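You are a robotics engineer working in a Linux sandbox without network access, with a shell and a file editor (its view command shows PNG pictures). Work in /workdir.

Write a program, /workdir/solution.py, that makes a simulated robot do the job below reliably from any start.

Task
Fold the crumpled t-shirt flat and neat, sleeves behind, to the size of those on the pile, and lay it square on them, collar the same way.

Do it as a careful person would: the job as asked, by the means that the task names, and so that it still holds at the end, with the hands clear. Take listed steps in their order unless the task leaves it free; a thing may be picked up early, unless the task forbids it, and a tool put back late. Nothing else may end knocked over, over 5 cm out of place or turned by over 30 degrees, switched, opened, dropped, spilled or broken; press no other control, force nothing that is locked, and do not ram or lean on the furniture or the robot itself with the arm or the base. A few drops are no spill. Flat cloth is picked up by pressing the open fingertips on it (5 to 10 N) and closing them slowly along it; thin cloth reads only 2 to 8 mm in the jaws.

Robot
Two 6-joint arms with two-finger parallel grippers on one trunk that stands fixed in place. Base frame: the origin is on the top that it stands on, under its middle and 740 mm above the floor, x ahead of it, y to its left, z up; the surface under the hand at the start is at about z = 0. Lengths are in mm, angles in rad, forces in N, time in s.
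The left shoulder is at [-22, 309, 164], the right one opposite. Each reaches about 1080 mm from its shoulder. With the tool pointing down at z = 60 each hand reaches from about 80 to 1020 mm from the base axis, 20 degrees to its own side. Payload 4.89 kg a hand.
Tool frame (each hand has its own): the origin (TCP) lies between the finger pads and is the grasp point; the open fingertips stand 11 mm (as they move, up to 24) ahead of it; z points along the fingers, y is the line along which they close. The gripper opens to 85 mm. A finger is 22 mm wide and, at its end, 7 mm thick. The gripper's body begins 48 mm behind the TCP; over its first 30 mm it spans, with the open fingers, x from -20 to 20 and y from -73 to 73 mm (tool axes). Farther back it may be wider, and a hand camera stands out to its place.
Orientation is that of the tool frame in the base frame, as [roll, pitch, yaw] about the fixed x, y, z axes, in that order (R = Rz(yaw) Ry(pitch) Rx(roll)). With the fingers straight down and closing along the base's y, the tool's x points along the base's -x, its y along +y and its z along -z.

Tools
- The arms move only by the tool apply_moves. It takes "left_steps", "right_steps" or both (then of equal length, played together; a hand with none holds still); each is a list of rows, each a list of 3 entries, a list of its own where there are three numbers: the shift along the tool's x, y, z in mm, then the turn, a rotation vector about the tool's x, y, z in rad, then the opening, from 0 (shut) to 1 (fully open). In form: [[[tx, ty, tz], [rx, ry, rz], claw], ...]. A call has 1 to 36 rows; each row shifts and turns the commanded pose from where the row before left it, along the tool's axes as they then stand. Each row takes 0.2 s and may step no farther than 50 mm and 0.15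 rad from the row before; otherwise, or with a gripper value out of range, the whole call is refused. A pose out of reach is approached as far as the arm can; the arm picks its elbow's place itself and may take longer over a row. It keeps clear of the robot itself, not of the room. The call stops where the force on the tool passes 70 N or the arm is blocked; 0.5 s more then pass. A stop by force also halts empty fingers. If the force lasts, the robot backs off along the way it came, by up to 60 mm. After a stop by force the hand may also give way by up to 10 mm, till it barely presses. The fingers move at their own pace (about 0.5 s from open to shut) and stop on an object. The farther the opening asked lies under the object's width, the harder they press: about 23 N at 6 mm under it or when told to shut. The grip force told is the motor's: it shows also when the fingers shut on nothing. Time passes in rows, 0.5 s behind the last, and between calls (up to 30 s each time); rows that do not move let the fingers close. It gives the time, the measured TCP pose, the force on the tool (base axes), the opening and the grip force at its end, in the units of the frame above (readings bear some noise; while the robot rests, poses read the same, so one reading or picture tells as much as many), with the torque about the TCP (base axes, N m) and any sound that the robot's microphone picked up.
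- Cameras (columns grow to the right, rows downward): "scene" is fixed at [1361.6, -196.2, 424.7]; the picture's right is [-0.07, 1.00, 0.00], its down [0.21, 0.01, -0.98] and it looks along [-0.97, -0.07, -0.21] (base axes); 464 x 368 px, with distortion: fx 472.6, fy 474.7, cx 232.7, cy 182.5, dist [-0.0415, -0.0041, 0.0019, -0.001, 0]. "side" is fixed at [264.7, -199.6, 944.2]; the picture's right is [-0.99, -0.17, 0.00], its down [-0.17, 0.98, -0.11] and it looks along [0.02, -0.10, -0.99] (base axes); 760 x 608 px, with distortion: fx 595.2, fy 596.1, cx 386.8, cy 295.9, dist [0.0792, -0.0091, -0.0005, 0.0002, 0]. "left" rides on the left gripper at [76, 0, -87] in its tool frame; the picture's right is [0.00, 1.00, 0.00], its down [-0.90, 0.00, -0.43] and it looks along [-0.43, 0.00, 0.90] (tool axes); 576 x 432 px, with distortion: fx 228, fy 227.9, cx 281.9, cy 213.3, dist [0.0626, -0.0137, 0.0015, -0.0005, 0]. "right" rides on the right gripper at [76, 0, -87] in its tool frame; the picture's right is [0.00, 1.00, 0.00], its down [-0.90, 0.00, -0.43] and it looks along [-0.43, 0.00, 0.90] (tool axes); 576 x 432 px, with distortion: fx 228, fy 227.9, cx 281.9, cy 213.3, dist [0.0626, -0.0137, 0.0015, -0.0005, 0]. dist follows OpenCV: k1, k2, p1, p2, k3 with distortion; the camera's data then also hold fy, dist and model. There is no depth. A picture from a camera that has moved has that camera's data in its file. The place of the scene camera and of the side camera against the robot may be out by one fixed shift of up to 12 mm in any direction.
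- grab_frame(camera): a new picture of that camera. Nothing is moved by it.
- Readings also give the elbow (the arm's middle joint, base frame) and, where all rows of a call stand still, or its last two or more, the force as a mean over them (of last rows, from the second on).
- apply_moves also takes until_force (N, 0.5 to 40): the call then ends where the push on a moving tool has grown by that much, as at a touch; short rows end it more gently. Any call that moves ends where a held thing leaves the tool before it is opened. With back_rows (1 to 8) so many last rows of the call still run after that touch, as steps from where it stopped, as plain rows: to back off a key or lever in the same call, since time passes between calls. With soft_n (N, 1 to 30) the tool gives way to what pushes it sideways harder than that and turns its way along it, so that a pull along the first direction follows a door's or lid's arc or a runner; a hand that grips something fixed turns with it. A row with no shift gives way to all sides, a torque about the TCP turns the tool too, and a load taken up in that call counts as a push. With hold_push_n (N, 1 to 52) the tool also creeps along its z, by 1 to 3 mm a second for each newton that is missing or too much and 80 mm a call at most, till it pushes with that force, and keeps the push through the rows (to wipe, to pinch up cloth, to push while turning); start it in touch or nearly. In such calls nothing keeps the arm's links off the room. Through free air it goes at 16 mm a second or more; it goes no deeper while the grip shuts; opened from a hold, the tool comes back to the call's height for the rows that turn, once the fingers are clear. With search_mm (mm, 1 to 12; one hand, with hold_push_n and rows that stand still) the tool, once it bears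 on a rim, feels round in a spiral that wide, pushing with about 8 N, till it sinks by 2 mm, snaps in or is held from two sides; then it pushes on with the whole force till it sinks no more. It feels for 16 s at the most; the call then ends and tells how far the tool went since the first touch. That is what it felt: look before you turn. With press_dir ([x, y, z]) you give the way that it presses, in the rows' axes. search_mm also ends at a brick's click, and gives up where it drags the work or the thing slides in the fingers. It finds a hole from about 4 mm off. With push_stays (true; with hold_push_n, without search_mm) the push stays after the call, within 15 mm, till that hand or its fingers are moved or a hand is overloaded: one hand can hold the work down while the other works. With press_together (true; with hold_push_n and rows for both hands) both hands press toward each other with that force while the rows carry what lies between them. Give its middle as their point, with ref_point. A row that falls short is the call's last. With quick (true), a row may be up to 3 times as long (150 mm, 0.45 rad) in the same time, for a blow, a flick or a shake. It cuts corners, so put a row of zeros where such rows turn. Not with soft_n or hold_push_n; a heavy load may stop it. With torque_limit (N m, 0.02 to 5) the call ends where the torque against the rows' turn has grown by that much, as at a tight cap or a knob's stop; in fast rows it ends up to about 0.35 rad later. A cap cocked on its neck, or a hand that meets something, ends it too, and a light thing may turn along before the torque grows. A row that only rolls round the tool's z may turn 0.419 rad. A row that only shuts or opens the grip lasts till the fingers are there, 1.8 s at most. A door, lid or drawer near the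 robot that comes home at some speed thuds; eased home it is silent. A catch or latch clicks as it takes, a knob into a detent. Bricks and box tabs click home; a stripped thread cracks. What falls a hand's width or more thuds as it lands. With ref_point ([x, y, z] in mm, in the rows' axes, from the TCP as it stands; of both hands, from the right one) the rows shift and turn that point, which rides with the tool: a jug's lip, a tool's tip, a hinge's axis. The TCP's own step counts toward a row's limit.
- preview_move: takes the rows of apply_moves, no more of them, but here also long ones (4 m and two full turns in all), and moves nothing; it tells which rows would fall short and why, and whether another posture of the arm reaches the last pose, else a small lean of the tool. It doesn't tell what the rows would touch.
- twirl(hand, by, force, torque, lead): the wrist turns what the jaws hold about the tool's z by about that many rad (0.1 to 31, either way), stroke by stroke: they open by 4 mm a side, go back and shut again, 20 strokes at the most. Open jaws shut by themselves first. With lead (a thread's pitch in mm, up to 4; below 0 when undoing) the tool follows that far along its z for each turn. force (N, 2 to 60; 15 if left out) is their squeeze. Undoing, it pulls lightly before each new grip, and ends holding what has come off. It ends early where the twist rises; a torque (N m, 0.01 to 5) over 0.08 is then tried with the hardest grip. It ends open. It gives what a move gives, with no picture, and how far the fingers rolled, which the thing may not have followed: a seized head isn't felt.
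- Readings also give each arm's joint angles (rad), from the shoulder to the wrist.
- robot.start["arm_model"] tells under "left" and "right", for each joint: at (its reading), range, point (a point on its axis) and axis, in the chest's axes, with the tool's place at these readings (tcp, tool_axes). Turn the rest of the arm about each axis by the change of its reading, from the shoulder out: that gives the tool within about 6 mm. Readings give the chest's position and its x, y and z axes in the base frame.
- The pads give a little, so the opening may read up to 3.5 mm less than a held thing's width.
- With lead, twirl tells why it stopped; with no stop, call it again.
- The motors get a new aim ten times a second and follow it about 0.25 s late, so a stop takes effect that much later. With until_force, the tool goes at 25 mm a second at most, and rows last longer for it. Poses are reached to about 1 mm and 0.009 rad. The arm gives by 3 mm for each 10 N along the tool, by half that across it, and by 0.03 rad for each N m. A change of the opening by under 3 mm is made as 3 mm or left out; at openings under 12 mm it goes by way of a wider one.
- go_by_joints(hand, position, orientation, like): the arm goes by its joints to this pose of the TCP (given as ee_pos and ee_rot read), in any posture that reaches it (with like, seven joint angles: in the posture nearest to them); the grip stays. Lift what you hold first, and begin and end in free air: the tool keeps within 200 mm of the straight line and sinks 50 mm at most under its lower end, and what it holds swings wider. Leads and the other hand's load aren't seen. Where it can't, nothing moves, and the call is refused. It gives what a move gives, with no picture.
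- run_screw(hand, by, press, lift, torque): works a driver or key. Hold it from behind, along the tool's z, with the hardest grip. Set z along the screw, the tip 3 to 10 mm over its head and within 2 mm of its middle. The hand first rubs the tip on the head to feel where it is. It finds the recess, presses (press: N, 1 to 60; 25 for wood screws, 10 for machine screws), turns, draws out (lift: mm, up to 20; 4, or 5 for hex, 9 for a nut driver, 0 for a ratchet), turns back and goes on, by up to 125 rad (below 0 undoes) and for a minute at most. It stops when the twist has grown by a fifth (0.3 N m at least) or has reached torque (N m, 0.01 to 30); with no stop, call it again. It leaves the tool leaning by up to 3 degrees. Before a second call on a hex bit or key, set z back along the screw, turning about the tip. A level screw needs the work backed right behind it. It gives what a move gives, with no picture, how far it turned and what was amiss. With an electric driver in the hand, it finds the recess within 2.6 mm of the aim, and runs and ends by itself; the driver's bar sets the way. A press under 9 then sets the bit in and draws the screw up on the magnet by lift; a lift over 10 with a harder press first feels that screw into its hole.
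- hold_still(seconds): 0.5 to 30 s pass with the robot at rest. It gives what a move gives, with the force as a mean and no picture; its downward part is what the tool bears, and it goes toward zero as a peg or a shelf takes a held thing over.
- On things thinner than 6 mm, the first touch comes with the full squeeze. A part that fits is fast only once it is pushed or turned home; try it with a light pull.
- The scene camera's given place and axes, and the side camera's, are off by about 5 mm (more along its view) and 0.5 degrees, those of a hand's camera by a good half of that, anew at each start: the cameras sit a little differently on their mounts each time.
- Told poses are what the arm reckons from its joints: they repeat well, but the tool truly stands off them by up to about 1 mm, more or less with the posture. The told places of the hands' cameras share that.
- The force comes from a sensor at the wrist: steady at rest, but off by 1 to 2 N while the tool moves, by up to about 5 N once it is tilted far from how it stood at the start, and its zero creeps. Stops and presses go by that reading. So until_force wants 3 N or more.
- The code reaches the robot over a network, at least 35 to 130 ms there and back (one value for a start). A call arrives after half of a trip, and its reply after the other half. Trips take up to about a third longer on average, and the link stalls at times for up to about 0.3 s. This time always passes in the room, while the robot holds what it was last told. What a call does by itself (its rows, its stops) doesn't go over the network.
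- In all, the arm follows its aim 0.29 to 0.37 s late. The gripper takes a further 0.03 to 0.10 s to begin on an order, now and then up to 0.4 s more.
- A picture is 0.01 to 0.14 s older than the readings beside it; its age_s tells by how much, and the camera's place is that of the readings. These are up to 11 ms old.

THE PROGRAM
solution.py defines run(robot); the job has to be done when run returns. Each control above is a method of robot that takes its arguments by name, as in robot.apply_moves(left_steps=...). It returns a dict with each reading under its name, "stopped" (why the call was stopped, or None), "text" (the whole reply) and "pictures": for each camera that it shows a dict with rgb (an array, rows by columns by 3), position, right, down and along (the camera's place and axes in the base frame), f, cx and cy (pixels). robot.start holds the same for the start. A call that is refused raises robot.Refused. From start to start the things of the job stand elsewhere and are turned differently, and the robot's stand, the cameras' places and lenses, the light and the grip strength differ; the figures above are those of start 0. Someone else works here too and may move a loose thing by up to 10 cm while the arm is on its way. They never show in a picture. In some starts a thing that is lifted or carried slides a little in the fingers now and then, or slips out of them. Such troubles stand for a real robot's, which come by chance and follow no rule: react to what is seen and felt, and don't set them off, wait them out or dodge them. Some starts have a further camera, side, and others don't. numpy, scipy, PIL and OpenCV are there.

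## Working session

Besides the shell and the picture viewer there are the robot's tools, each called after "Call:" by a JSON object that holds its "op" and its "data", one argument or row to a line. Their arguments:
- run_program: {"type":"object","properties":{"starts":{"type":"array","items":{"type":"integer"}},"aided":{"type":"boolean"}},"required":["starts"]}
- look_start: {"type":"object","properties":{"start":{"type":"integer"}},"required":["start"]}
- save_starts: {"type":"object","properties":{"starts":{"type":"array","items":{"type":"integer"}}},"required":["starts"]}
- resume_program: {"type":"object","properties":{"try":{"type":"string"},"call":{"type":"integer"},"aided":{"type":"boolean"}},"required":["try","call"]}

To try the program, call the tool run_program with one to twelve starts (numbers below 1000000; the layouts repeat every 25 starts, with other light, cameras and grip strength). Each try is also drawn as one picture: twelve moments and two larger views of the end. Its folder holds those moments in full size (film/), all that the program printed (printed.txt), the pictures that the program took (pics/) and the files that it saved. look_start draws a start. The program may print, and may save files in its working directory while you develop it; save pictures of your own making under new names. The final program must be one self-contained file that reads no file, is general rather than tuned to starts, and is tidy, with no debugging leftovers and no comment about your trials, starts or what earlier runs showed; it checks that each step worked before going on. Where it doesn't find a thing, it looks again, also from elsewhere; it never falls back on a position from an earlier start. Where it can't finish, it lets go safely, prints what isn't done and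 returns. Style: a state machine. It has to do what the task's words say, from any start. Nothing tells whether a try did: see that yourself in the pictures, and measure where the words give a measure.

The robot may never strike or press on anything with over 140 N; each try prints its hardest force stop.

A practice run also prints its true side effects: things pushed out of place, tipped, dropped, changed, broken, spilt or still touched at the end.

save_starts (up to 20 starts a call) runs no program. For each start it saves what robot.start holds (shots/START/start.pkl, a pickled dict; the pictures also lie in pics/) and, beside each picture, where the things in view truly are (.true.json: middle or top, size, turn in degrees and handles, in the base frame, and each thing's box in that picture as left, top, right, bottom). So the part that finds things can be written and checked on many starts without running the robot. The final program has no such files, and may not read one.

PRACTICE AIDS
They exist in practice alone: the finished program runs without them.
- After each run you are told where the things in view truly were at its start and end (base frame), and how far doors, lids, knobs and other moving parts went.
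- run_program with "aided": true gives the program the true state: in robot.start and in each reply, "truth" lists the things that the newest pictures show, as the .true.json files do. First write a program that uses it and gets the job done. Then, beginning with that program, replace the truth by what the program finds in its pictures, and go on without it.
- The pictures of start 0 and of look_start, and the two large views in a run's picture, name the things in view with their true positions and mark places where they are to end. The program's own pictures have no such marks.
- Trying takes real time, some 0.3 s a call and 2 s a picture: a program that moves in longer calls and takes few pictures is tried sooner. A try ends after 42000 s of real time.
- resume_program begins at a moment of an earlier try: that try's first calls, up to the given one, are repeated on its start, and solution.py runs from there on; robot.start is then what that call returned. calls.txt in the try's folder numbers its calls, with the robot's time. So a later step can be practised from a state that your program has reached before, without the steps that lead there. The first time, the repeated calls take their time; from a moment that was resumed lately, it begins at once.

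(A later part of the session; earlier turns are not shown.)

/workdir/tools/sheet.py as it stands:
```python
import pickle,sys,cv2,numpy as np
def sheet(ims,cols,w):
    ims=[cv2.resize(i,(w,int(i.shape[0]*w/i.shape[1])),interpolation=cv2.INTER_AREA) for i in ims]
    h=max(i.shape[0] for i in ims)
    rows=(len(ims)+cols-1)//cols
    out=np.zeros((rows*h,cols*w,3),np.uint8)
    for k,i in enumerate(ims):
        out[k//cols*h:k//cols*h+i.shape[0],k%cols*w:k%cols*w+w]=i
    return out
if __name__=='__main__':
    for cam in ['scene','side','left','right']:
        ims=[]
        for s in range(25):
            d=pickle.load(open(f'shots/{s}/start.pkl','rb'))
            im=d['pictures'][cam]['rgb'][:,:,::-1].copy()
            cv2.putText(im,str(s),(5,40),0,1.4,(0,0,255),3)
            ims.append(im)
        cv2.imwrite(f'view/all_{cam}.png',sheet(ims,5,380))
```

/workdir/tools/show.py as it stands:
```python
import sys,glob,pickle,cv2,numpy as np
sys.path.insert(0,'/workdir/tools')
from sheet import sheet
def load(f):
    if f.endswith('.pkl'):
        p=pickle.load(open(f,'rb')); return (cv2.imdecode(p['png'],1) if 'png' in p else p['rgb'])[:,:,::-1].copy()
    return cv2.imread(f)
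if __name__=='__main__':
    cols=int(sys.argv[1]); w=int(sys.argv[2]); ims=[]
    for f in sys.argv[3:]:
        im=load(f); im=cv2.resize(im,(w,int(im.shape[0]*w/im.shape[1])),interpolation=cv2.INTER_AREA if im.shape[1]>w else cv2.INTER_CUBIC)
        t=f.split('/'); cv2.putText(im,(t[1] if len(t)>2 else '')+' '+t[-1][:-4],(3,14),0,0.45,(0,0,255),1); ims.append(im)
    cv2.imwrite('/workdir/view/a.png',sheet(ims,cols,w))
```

View /workdir/view/a.png

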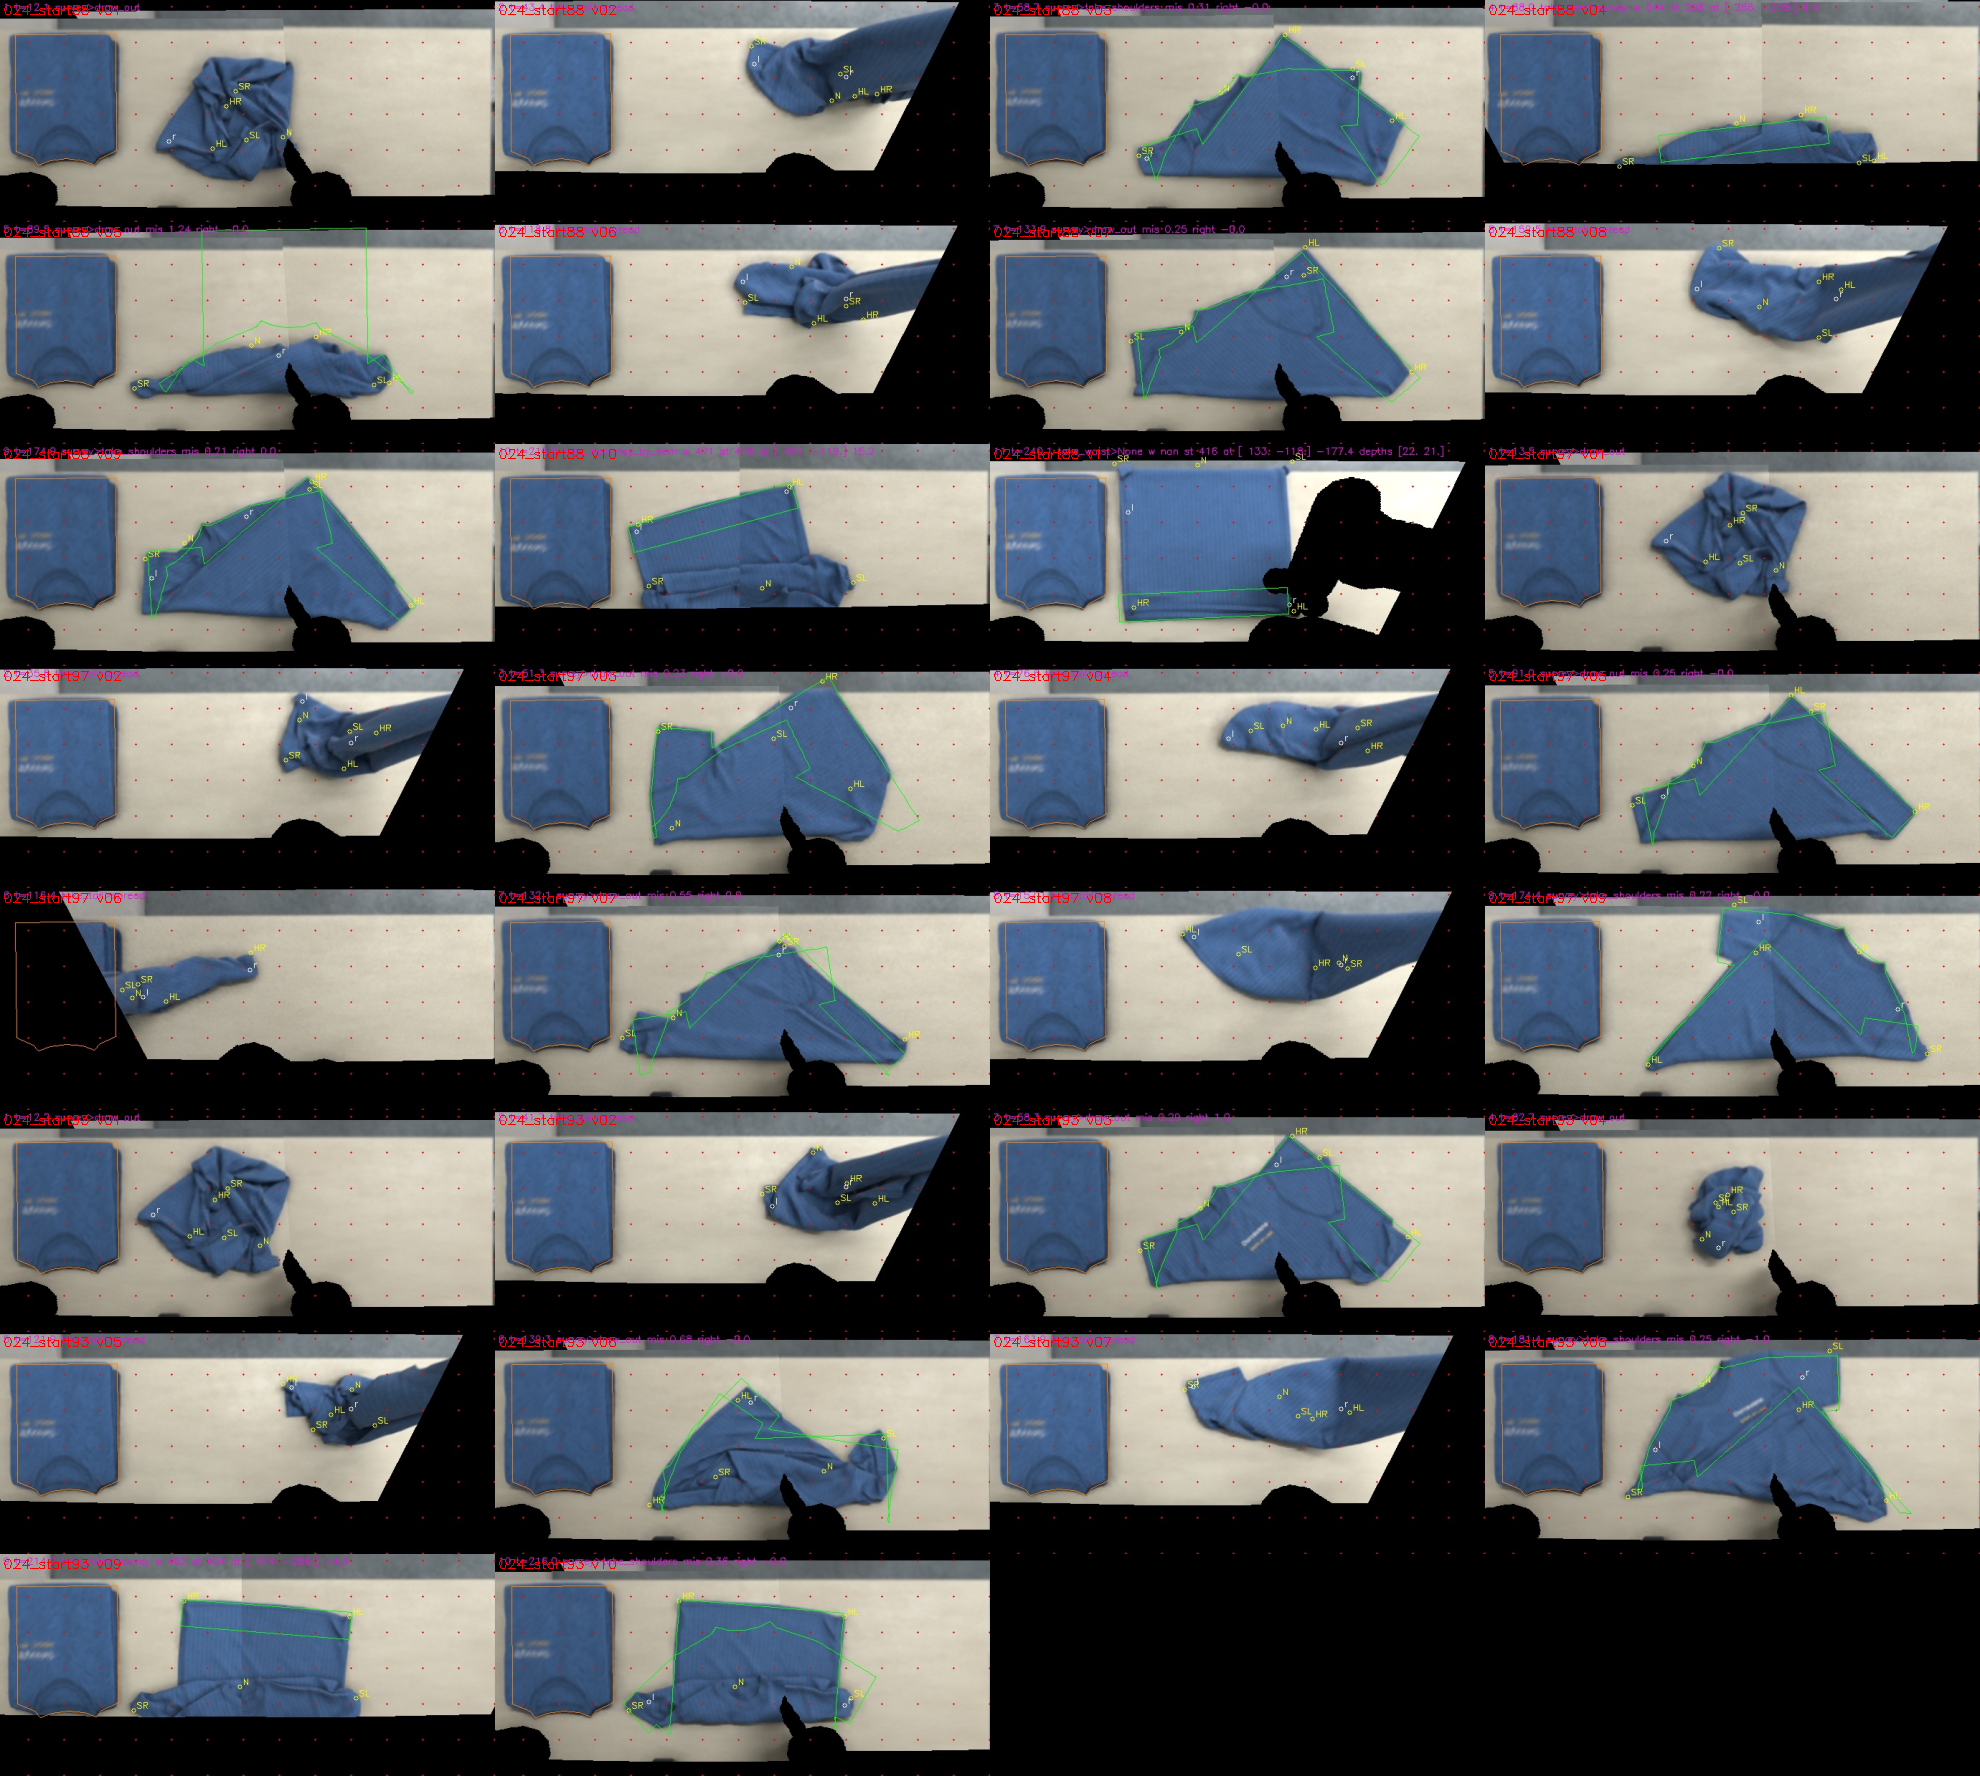

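```bash
cd /workdir; grep '^#' runs/024_start92/log.txt | grep -v ' pic ' | cut -c1-135 | sed 's/\[ *[0-9]*\] t=/t=/' ; echo; grep '^#' runs/024_start91/log.txt | grep -v ' pic ' | sed -n '20,52p' | cut -c1-135
```

```text
#1 t=1.7 find_pile n=4  L[299 -79 560] w85.1 F[0.2 1.5 0.1] R[330 -580 560] w85.1 F[-0.3 0.9 0.2] 
#4 t=4.1 find_pile n=6  L[402 275 130] w85.1 F[0.7 1.2 0.3] R[330 -580 560] w85.1 F[0.2 0.3 0.4] 
#5 t=8.3 find_pile n=9  L[402 275 50] w85.1 F[0.7 -0.3 0.0] R[330 -580 560] w85.1 F[0.3 0.2 0.3] STOP stopped in row 7 (left ha
#6 t=10.6 find_pile n=7  L[381 285 530] w85.1 F[0.0 1.4 0.1] R[330 -580 560] w85.1 F[0.1 0.4 -0.1] 
#8 t=12.7 survey n=4  L[299 -80 560] w85.1 F[0.6 0.7 -0.3] R[330 -580 560] w85.1 F[0.0 0.7 0.1] 
#11 t=16.2 draw_out n=7  L[420 301 450] w85.1 F[0.3 1.0 0.3] R[226 -16 299] w85.1 F[0.6 -0.1 0.4] 
#12 t=18.3 draw_out n=7  L[420 300 450] w85.1 F[-0.1 0.8 0.0] R[227 -16 30] w35.7 F[0.1 0.0 1.6] 
#13 t=21.1 draw_out n=9 push L[420 300 450] w85.1 F[-0.2 0.6 -0.1] R[227 -16 29] w3.4 F[1.4 0.5 6.3] 
#14 t=25.0 lay_rope n=12  L[420 301 450] w85.1 F[0.0 0.3 0.4] R[438 -150 857] w3.0 F[0.2 -1.9 -2.5] 
#15 t=28.1 lay_rope n=11  L[379 -60 500] w85.1 F[-0.1 1.8 0.0] R[404 -499 418] w3.0 F[-0.2 0.6 -0.1] 
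#17 t=30.9 take_tail n=9  L[335 -326 30] w35.7 F[0.2 0.8 1.1] R[404 -499 418] w3.0 F[-0.2 0.5 -0.7] 
#18 t=38.6 take_tail n=9 push L[336 -326 29] w6.8 F[-0.5 -0.3 6.9] R[404 -499 418] w3.0 F[-0.4 0.3 -0.7] 
#19 t=41.4 spread n=10  L[440 -45 567] w4.6 F[0.7 0.7 -0.5] R[443 -553 569] w3.0 F[-0.1 1.5 -0.9] 
#20 t=42.3 spread n=1  L[442 -21 567] w4.2 F[0.3 -0.5 -1.2] R[443 -577 569] w3.0 F[0.0 1.2 -0.7] 
#21 t=43.2 spread n=1  L[443 2 567] w4.2 F[0.3 -1.2 -0.5] R[443 -601 569] w3.0 F[0.5 2.9 -0.6] 
#22 t=44.2 spread n=1  L[443 17 567] w4.2 F[0.5 -3.4 -0.4] R[443 -616 569] w3.0 F[-0.1 4.3 -0.6] 
#23 t=45.8 spread n=4  L[608 18 568] w4.2 F[-0.4 -3.2 -1.2] R[616 -615 570] w3.0 F[-0.1 3.7 -0.7] 
#24 t=51.1 spread n=23  L[165 60 34] w4.2 F[1.3 -1.8 1.2] R[178 -574 37] w3.0 F[1.0 3.5 0.3] 
#25 t=52.2 spread n=1  L[164 61 33] w36.1 F[-0.1 0.3 -0.3] R[178 -575 38] w36.1 F[0.3 1.0 1.9] 
#26 t=55.1 survey n=10  L[300 -78 556] w36.1 F[0.0 0.5 0.3] R[328 -580 558] w36.5 F[-0.2 0.9 0.0] 
#29 t=58.9 take_shoulders n=10  L[180 9 28] w36.5 F[0.6 2.0 8.0] R[488 -450 29] w36.5 F[0.0 0.4 0.3] 
#30 t=67.0 take_shoulders n=9 push L[181 9 29] w1.9 F[-0.2 -0.5 6.0] R[487 -450 26] w3.0 F[-0.4 -0.4 7.5] 
#31 t=68.7 take_shoulders n=5  L[179 2 30] w40.7 F[0.7 1.3 0.4] R[488 -450 26] w3.0 F[-1.2 1.1 5.9] 
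#32 t=76.8 take_shoulders n=9 push L[180 2 30] w6.8 F[-0.8 -0.2 8.0] R[488 -450 26] w3.0 F[-0.9 0.9 5.7] 
#33 t=79.4 show_hem n=9  L[442 -26 553] w6.1 F[0.0 0.4 -1.2] R[442 -573 552] w3.0 F[0.0 1.0 -0.3] 
#34 t=80.3 show_hem n=1  L[442 -9 552] w6.1 F[-0.2 -0.9 -0.9] R[442 -590 553] w3.0 F[0.1 1.9 -0.5] 
#35 t=81.2 show_hem n=1  L[443 7 552] w5.7 F[0.9 -1.8 -0.6] R[442 -606 552] w3.0 F[0.3 2.9 -0.3] 
#36 t=82.1 show_hem n=1  L[443 16 552] w5.7 F[0.7 -2.5 -0.5] R[443 -615 552] w3.0 F[0.0 4.1 -0.6] 
#37 t=83.9 show_hem n=4  L[610 17 555] w2.3 F[-1.0 0.5 -1.5] R[617 -615 553] w3.0 F[-0.4 0.5 -0.8] 
#38 t=88.7 show_hem n=16  L[290 60 329] w2.3 F[-0.3 0.0 -1.1] R[290 -573 330] w3.0 F[0.7 1.2 -0.7] 
#41 t=90.0 show_hem n=1  L[290 60 359] w2.3 F[-0.6 0.0 -0.9] R[291 -573 359] w3.0 F[0.7 0.8 -1.0] 
#44 t=91.5 show_hem n=1  L[290 60 389] w2.3 F[0.5 -0.3 -0.8] R[291 -572 389] w3.0 F[0.5 0.9 -0.8] 
#47 t=92.8 show_hem n=1  L[290 61 419] w2.3 F[-0.2 -0.1 0.3] R[291 -573 420] w3.0 F[0.5 1.6 -1.0] 
#50 t=94.1 show_hem n=1  L[290 61 449] w2.3 F[0.3 0.7 -1.4] R[291 -573 450] w3.0 F[0.2 0.7 -1.0] 
#53 t=95.4 show_hem n=1  L[289 61 479] w2.3 F[-0.1 0.7 -0.5] R[290 -573 480] w3.0 F[-0.1 0.9 -0.4] 
#56 t=99.6 show_hem n=14  L[163 61 68] w2.3 F[0.1 0.9 -0.6] R[179 -574 71] w2.7 F[1.7 0.2 0.1] 
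#58 t=101.7 show_hem n=1  L[163 61 68] w36.5 F[0.0 0.6 -0.3] R[178 -573 70] w36.1 F[0.9 0.7 0.4] 
#59 t=104.4 take_hem n=10  L[399 -55 468] w36.5 F[-0.7 0.7 -0.3] R[398 -456 468] w36.1 F[0.2 0.3 -0.2] 
#62 t=107.5 take_hem n=10  L[465 -41 27] w36.5 F[-0.7 1.1 0.3] R[448 -477 27] w36.1 F[0.4 0.4 0.9] 
#63 t=120.3 take_hem n=9 push L[466 -41 27] w5.3 F[-1.5 1.1 6.9] R[448 -478 26] w4.9 F[-0.3 0.8 5.4] 
#64 t=123.4 lay_by_hem n=11  L[432 106 705] w3.4 F[-0.6 0.3 -1.1] R[436 -336 705] w3.0 F[0.1 0.6 -0.8] 
#65 t=124.3 lay_by_hem n=1  L[431 114 705] w3.4 F[-0.7 -1.0 -2.2] R[436 -345 705] w3.0 F[-0.1 2.4 -0.7] 
#66 t=125.5 lay_by_hem n=1  L[432 121 704] w3.4 F[-1.4 -2.3 -1.6] R[436 -350 705] w3.0 F[-0.5 3.9 -0.6] 
#67 t=127.0 lay_by_hem n=4  L[602 121 704] w3.4 F[-2.4 -2.1 -2.0] R[604 -351 706] w3.0 F[0.2 3.1 -1.0] 
#68 t=132.5 lay_by_hem n=24  L[154 119 34] w3.4 F[0.9 -2.4 0.6] R[172 -352 34] w2.7 F[1.9 3.2 0.4] 
#69 t=133.6 take_waist n=1  L[153 120 34] w35.7 F[-0.1 0.6 0.4] R[173 -352 34] w2.7 F[1.9 0.7 0.4] 
#70 t=136.3 take_waist n=10  L[318 -54 517] w35.7 F[-0.2 0.9 -0.6] R[173 -352 34] w2.7 F[2.1 0.5 0.2] 
#72 t=139.3 take_waist n=10  L[440 90 26] w35.7 F[0.1 1.2 0.5] R[172 -352 34] w2.7 F[2.3 0.6 0.4] 
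#73 t=142.8 take_waist n=9 push L[441 89 26] w3.0 F[0.1 1.4 7.3] R[172 -352 34] w2.7 F[2.1 0.9 0.2] 
#74 t=143.9 take_waist n=1  L[441 89 26] w3.0 F[0.4 1.9 7.4] R[172 -352 35] w36.1 F[0.7 0.2 2.2] 
#75 t=145.8 take_waist n=6  L[441 90 26] w3.0 F[0.1 0.5 4.7] R[442 -340 158] w36.1 F[0.2 0.1 0.2] 
#76 t=147.6 take_waist n=5  L[441 90 26] w3.0 F[0.4 0.3 5.5] R[442 -340 27] w36.1 F[0.1 0.5 0.1] 
#77 t=151.1 take_waist n=9 push L[441 90 26] w3.0 F[0.5 0.4 5.2] R[443 -340 27] w2.3 F[0.8 0.2 7.3] 
#78 t=152.8 take_waist n=5  L[441 90 26] w3.0 F[0.5 0.5 5.5] R[442 -335 27] w40.3 F[0.0 0.3 0.4] 
#79 t=156.1 take_waist n=9 push L[441 90 26] w3.0 F[0.3 0.3 5.2] R[443 -336 27] w3.4 F[0.9 0.3 8.1] 
#80 t=158.7 fold_across n=8  L[616 -23 455] w3.0 F[-0.2 0.9 -0.5] R[617 -458 453] w3.4 F[0.0 1.1 -0.8] 
#81 t=163.5 fold_across n=20  L[182 -23 36] w3.0 F[1.7 0.7 0.9] R[199 -459 35] w3.4 F[2.2 1.2 1.0] 
#83 t=164.8 fold_across n=1  L[181 -23 34] w36.1 F[0.2 0.9 0.0] R[199 -459 35] w35.7 F[0.6 0.3 2.2] 
#84 t=167.7 take_side n=10  L[419 302 448] w36.1 F[-0.1 0.9 0.0] R[398 -461 498] w35.7 F[-0.6 0.2 -0.9] 
#85 t=168.6 take_side n=1  L[380 285 528] w36.1 F[0.3 1.3 -0.1] R[398 -461 497] w35.7 F[-0.4 0.4 -0.3] 
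#87 t=172.1 take_side n=12  L[313 -161 488] w36.1 F[-0.4 1.2 -0.4] R[398 -462 497] w35.7 F[-0.1 0.3 -0.2] 
#89 t=175.8 take_side n=14  L[455 -109 28] w55.9 F[0.2 1.1 -0.1] R[190 -104 26] w56.6 F[0.0 0.4 1.8] 
#90 t=184.5 take_side n=11 push L[456 -110 29] w7.6 F[0.0 0.9 7.5] R[191 -104 29] w7.2 F[0.2 2.3 6.0] 
#91 t=190.8 turn_about n=26  L[235 -22 606] w6.8 F[0.3 1.1 -0.6] R[504 -30 606] w6.8 F[0.1 -0.5 -0.8] 
#92 t=198.8 stack n=36  L[234 212 107] w6.8 F[-0.1 0.8 1.2] R[504 210 106] w6.5 F[0.0 -0.7 -1.0] 
#93 t=200.2 stack n=3  L[235 161 80] w6.8 F[-0.2 1.4 1.7] R[504 159 79] w6.5 F[0.9 -0.6 -0.5] 
#94 t=201.3 stack n=1  L[235 162 80] w36.1 F[-0.5 0.8 1.8] R[505 159 79] w35.3 F[0.9 -0.9 -0.5] 
#95 t=205.4 inspect n=17  L[369 277 527] w36.1 F[0.1 1.1 -0.2] R[429 -619 328] w35.3 F[0.5 0.6 -0.1] 

#26 [ 2198] t=61.5 survey n=10  L[300 -78 557] w35.7 F[0.4 -0.6 -0.1] R[326 -580 557] w36.0 F[-0.4 0.4 -0.2] 
#29 [ 2263] t=65.4 take_shoulders n=10  L[202 -1 29] w36.0 F[-0.6 1.7 8.9] R[476 -450 28] w36.0 F[-0.1 0.2 0.9] 
#30 [ 3097] t=78.4 take_shoulders n=9 push L[202 -1 30] w4.3 F[-1.1 0.7 7.8] R[476 -451 27] w3.2 F[0.9 0.4 7.3] 
#31 [ 3236] t=81.9 show_hem n=9  L[444 -27 546] w2.0 F[-0.8 -0.9 -1.4] R[442 -571 546] w3.2 F[-0.2 0.6 -0.8] 
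#32 [ 3264] t=82.9 show_hem n=1  L[444 -9 545] w2.0 F[-0.4 -3.2 -1.0] R[443 -589 547] w3.2 F[-0.4 3.0 -0.2] 
#33 [ 3309] t=84.5 show_hem n=4  L[610 -9 547] w2.0 F[-1.2 -2.5 -1.6] R[618 -589 547] w3.2 F[-0.7 2.9 -0.4] 
#34 [ 3420] t=88.5 show_hem n=16  L[274 60 305] w2.0 F[0.2 -2.6 -2.1] R[278 -519 306] w3.2 F[0.0 2.8 -1.2] 
#37 [ 3467] t=89.8 show_hem n=1  L[273 61 335] w2.0 F[0.3 -2.7 -2.2] R[277 -519 338] w3.2 F[-0.3 2.8 -0.4] 
#40 [ 3516] t=91.2 show_hem n=1  L[274 61 365] w2.0 F[-0.5 -2.5 -2.0] R[276 -519 366] w3.2 F[0.2 3.1 -0.9] 
#43 [ 3565] t=92.6 show_hem n=1  L[273 60 395] w2.0 F[-0.2 -2.6 -1.5] R[275 -520 397] w3.2 F[-0.4 3.2 -0.8] 
#46 [ 3616] t=93.9 show_hem n=1  L[273 60 425] w2.0 F[0.1 -2.0 -1.9] R[274 -519 426] w3.2 F[0.0 2.6 -1.0] 
#49 [ 3670] t=95.3 show_hem n=1  L[274 61 455] w2.0 F[-0.4 -2.3 -2.1] R[272 -519 456] w3.2 F[-0.3 2.7 -1.1] 
#52 [ 3731] t=96.7 show_hem n=1  L[273 60 485] w2.0 F[-0.1 -2.5 -1.9] R[272 -519 485] w3.2 F[0.0 2.6 -1.3] 
#55 [ 3909] t=100.8 show_hem n=14  L[164 60 68] w2.0 F[-0.6 -2.1 -0.4] R[181 -519 70] w3.2 F[0.2 3.4 1.2] 
#57 [ 3985] t=103.0 show_hem n=1  L[165 61 68] w36.0 F[-0.4 -0.7 -0.7] R[181 -520 70] w36.5 F[0.2 1.8 1.4] 
#58 [ 3994] t=105.8 take_hem n=10  L[400 -30 467] w36.0 F[-0.8 -0.6 -1.0] R[398 -429 467] w36.5 F[0.1 0.4 -0.4] 
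#61 [ 4029] t=109.2 take_hem n=11  L[483 -51 27] w36.0 F[-0.6 -0.2 0.2] R[405 -478 27] w36.5 F[-0.5 0.3 0.5] 
#62 [ 4453] t=118.5 take_hem n=9 push L[483 -52 26] w3.5 F[-1.2 1.0 6.7] R[406 -478 26] w2.3 F[-2.7 2.0 10.0] 
#63 [ 4525] t=120.3 take_hem n=5  L[483 -52 26] w3.5 F[-1.0 0.9 6.8] R[399 -474 27] w40.3 F[0.0 0.3 0.8] 
#64 [ 4895] t=128.7 take_hem n=9 push L[483 -52 26] w3.5 F[-1.2 1.0 6.9] R[399 -474 27] w6.4 F[0.5 0.0 8.4] 
#65 [ 5105] t=131.8 lay_by_hem n=11  L[432 97 705] w2.3 F[-1.1 -0.5 -1.8] R[436 -338 706] w5.2 F[-0.2 -0.1 -1.6] 
#66 [ 5133] t=132.8 lay_by_hem n=1  L[432 105 706] w2.3 F[-1.2 -0.8 -1.3] R[436 -347 705] w5.2 F[0.1 1.8 -1.0] 
#67 [ 5157] t=133.8 lay_by_hem n=1  L[432 113 705] w2.3 F[-1.5 -3.0 -1.6] R[436 -355 706] w5.2 F[-0.1 2.4 -1.2] 
#68 [ 5196] t=135.4 lay_by_hem n=4  L[601 114 705] w2.3 F[-1.2 -2.1 -1.7] R[606 -355 707] w5.2 F[0.6 1.9 -1.7] 
#69 [ 5368] t=141.0 lay_by_hem n=24  L[153 112 34] w2.3 F[0.9 -2.8 -0.5] R[173 -355 34] w5.2 F[0.5 4.1 1.3] 
#70 [ 5421] t=142.4 take_waist n=1  L[153 112 34] w35.1 F[-0.4 -1.7 -0.3] R[173 -356 34] w5.2 F[0.6 3.4 1.5] 
#71 [ 5507] t=145.1 take_waist n=10  L[318 -60 517] w35.1 F[-0.7 -0.3 -0.6] R[173 -356 34] w5.2 F[0.3 2.0 1.2] 
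#73 [ 5542] t=146.4 recover n=1  L[318 -60 517] w35.1 F[-1.0 0.0 -0.6] R[173 -356 34] w5.2 F[0.6 2.0 1.6] 
#74 [ 5610] t=148.3 recover n=5  L[418 301 447] w35.1 F[0.0 -0.8 -0.3] R[174 -356 34] w5.2 F[0.2 2.0 1.8] 
#75 [ 5815] t=151.8 lay_rope n=12  L[418 301 447] w35.1 F[-0.3 -0.5 -0.8] R[437 -150 858] w3.2 F[1.1 -1.6 -1.6] 
#76 [ 5972] t=154.9 lay_rope n=11  L[379 -58 497] w35.1 F[-0.4 0.5 -0.5] R[403 -500 418] w3.2 F[0.2 0.4 -0.1] 
#78 [ 6115] t=157.9 take_tail n=10  L[413 -83 27] w35.7 F[-0.6 0.0 0.6] R[404 -500 418] w3.2 F[0.1 0.4 -0.2] 
#79 [ 6772] t=165.5 take_tail n=9 push L[414 -84 27] w5.5 F[0.0 0.7 6.6] R[403 -500 418] w3.2 F[0.0 0.3 -0.1] 
```

```bash
cd /workdir; python tools/show.py 3 660 runs/024_start91/v0[45].jpg runs/024_start91/v08.jpg runs/024_start95/v0[45].jpg runs/024_start93/v09.jpg runs/024_start90/v0[45].jpg runs/024_start99/v05.jpg; grep -h 'push' runs/024_start*/log.txt | awk '{for(i=1;i<=NF;i++) if($i ~ /^(draw_out|take_)/) s=$i; c[s]++} END{for(k in c) print k,c[k]}'; grep -h -- '^-- ' runs/024_start*/log.txt | awk '{c[$2]++} END{for(k in c) print k,c[k]}'
```

```text
take_hem 19
take_shoulders 20
draw_out 20
take_side 6
take_waist 30
take_tail 21
spread 20
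lay_rope 21
survey 35
find_pile 12
inspect 6
turn_about 6
fold_across 11
take_sleeves 2
take_hem 16
show_hem 17
lay_by_hem 14
take_shoulders 17
draw_out 20
set_down 1
recover 1
stack 6
take_side 9
take_waist 13
take_tail 21
```

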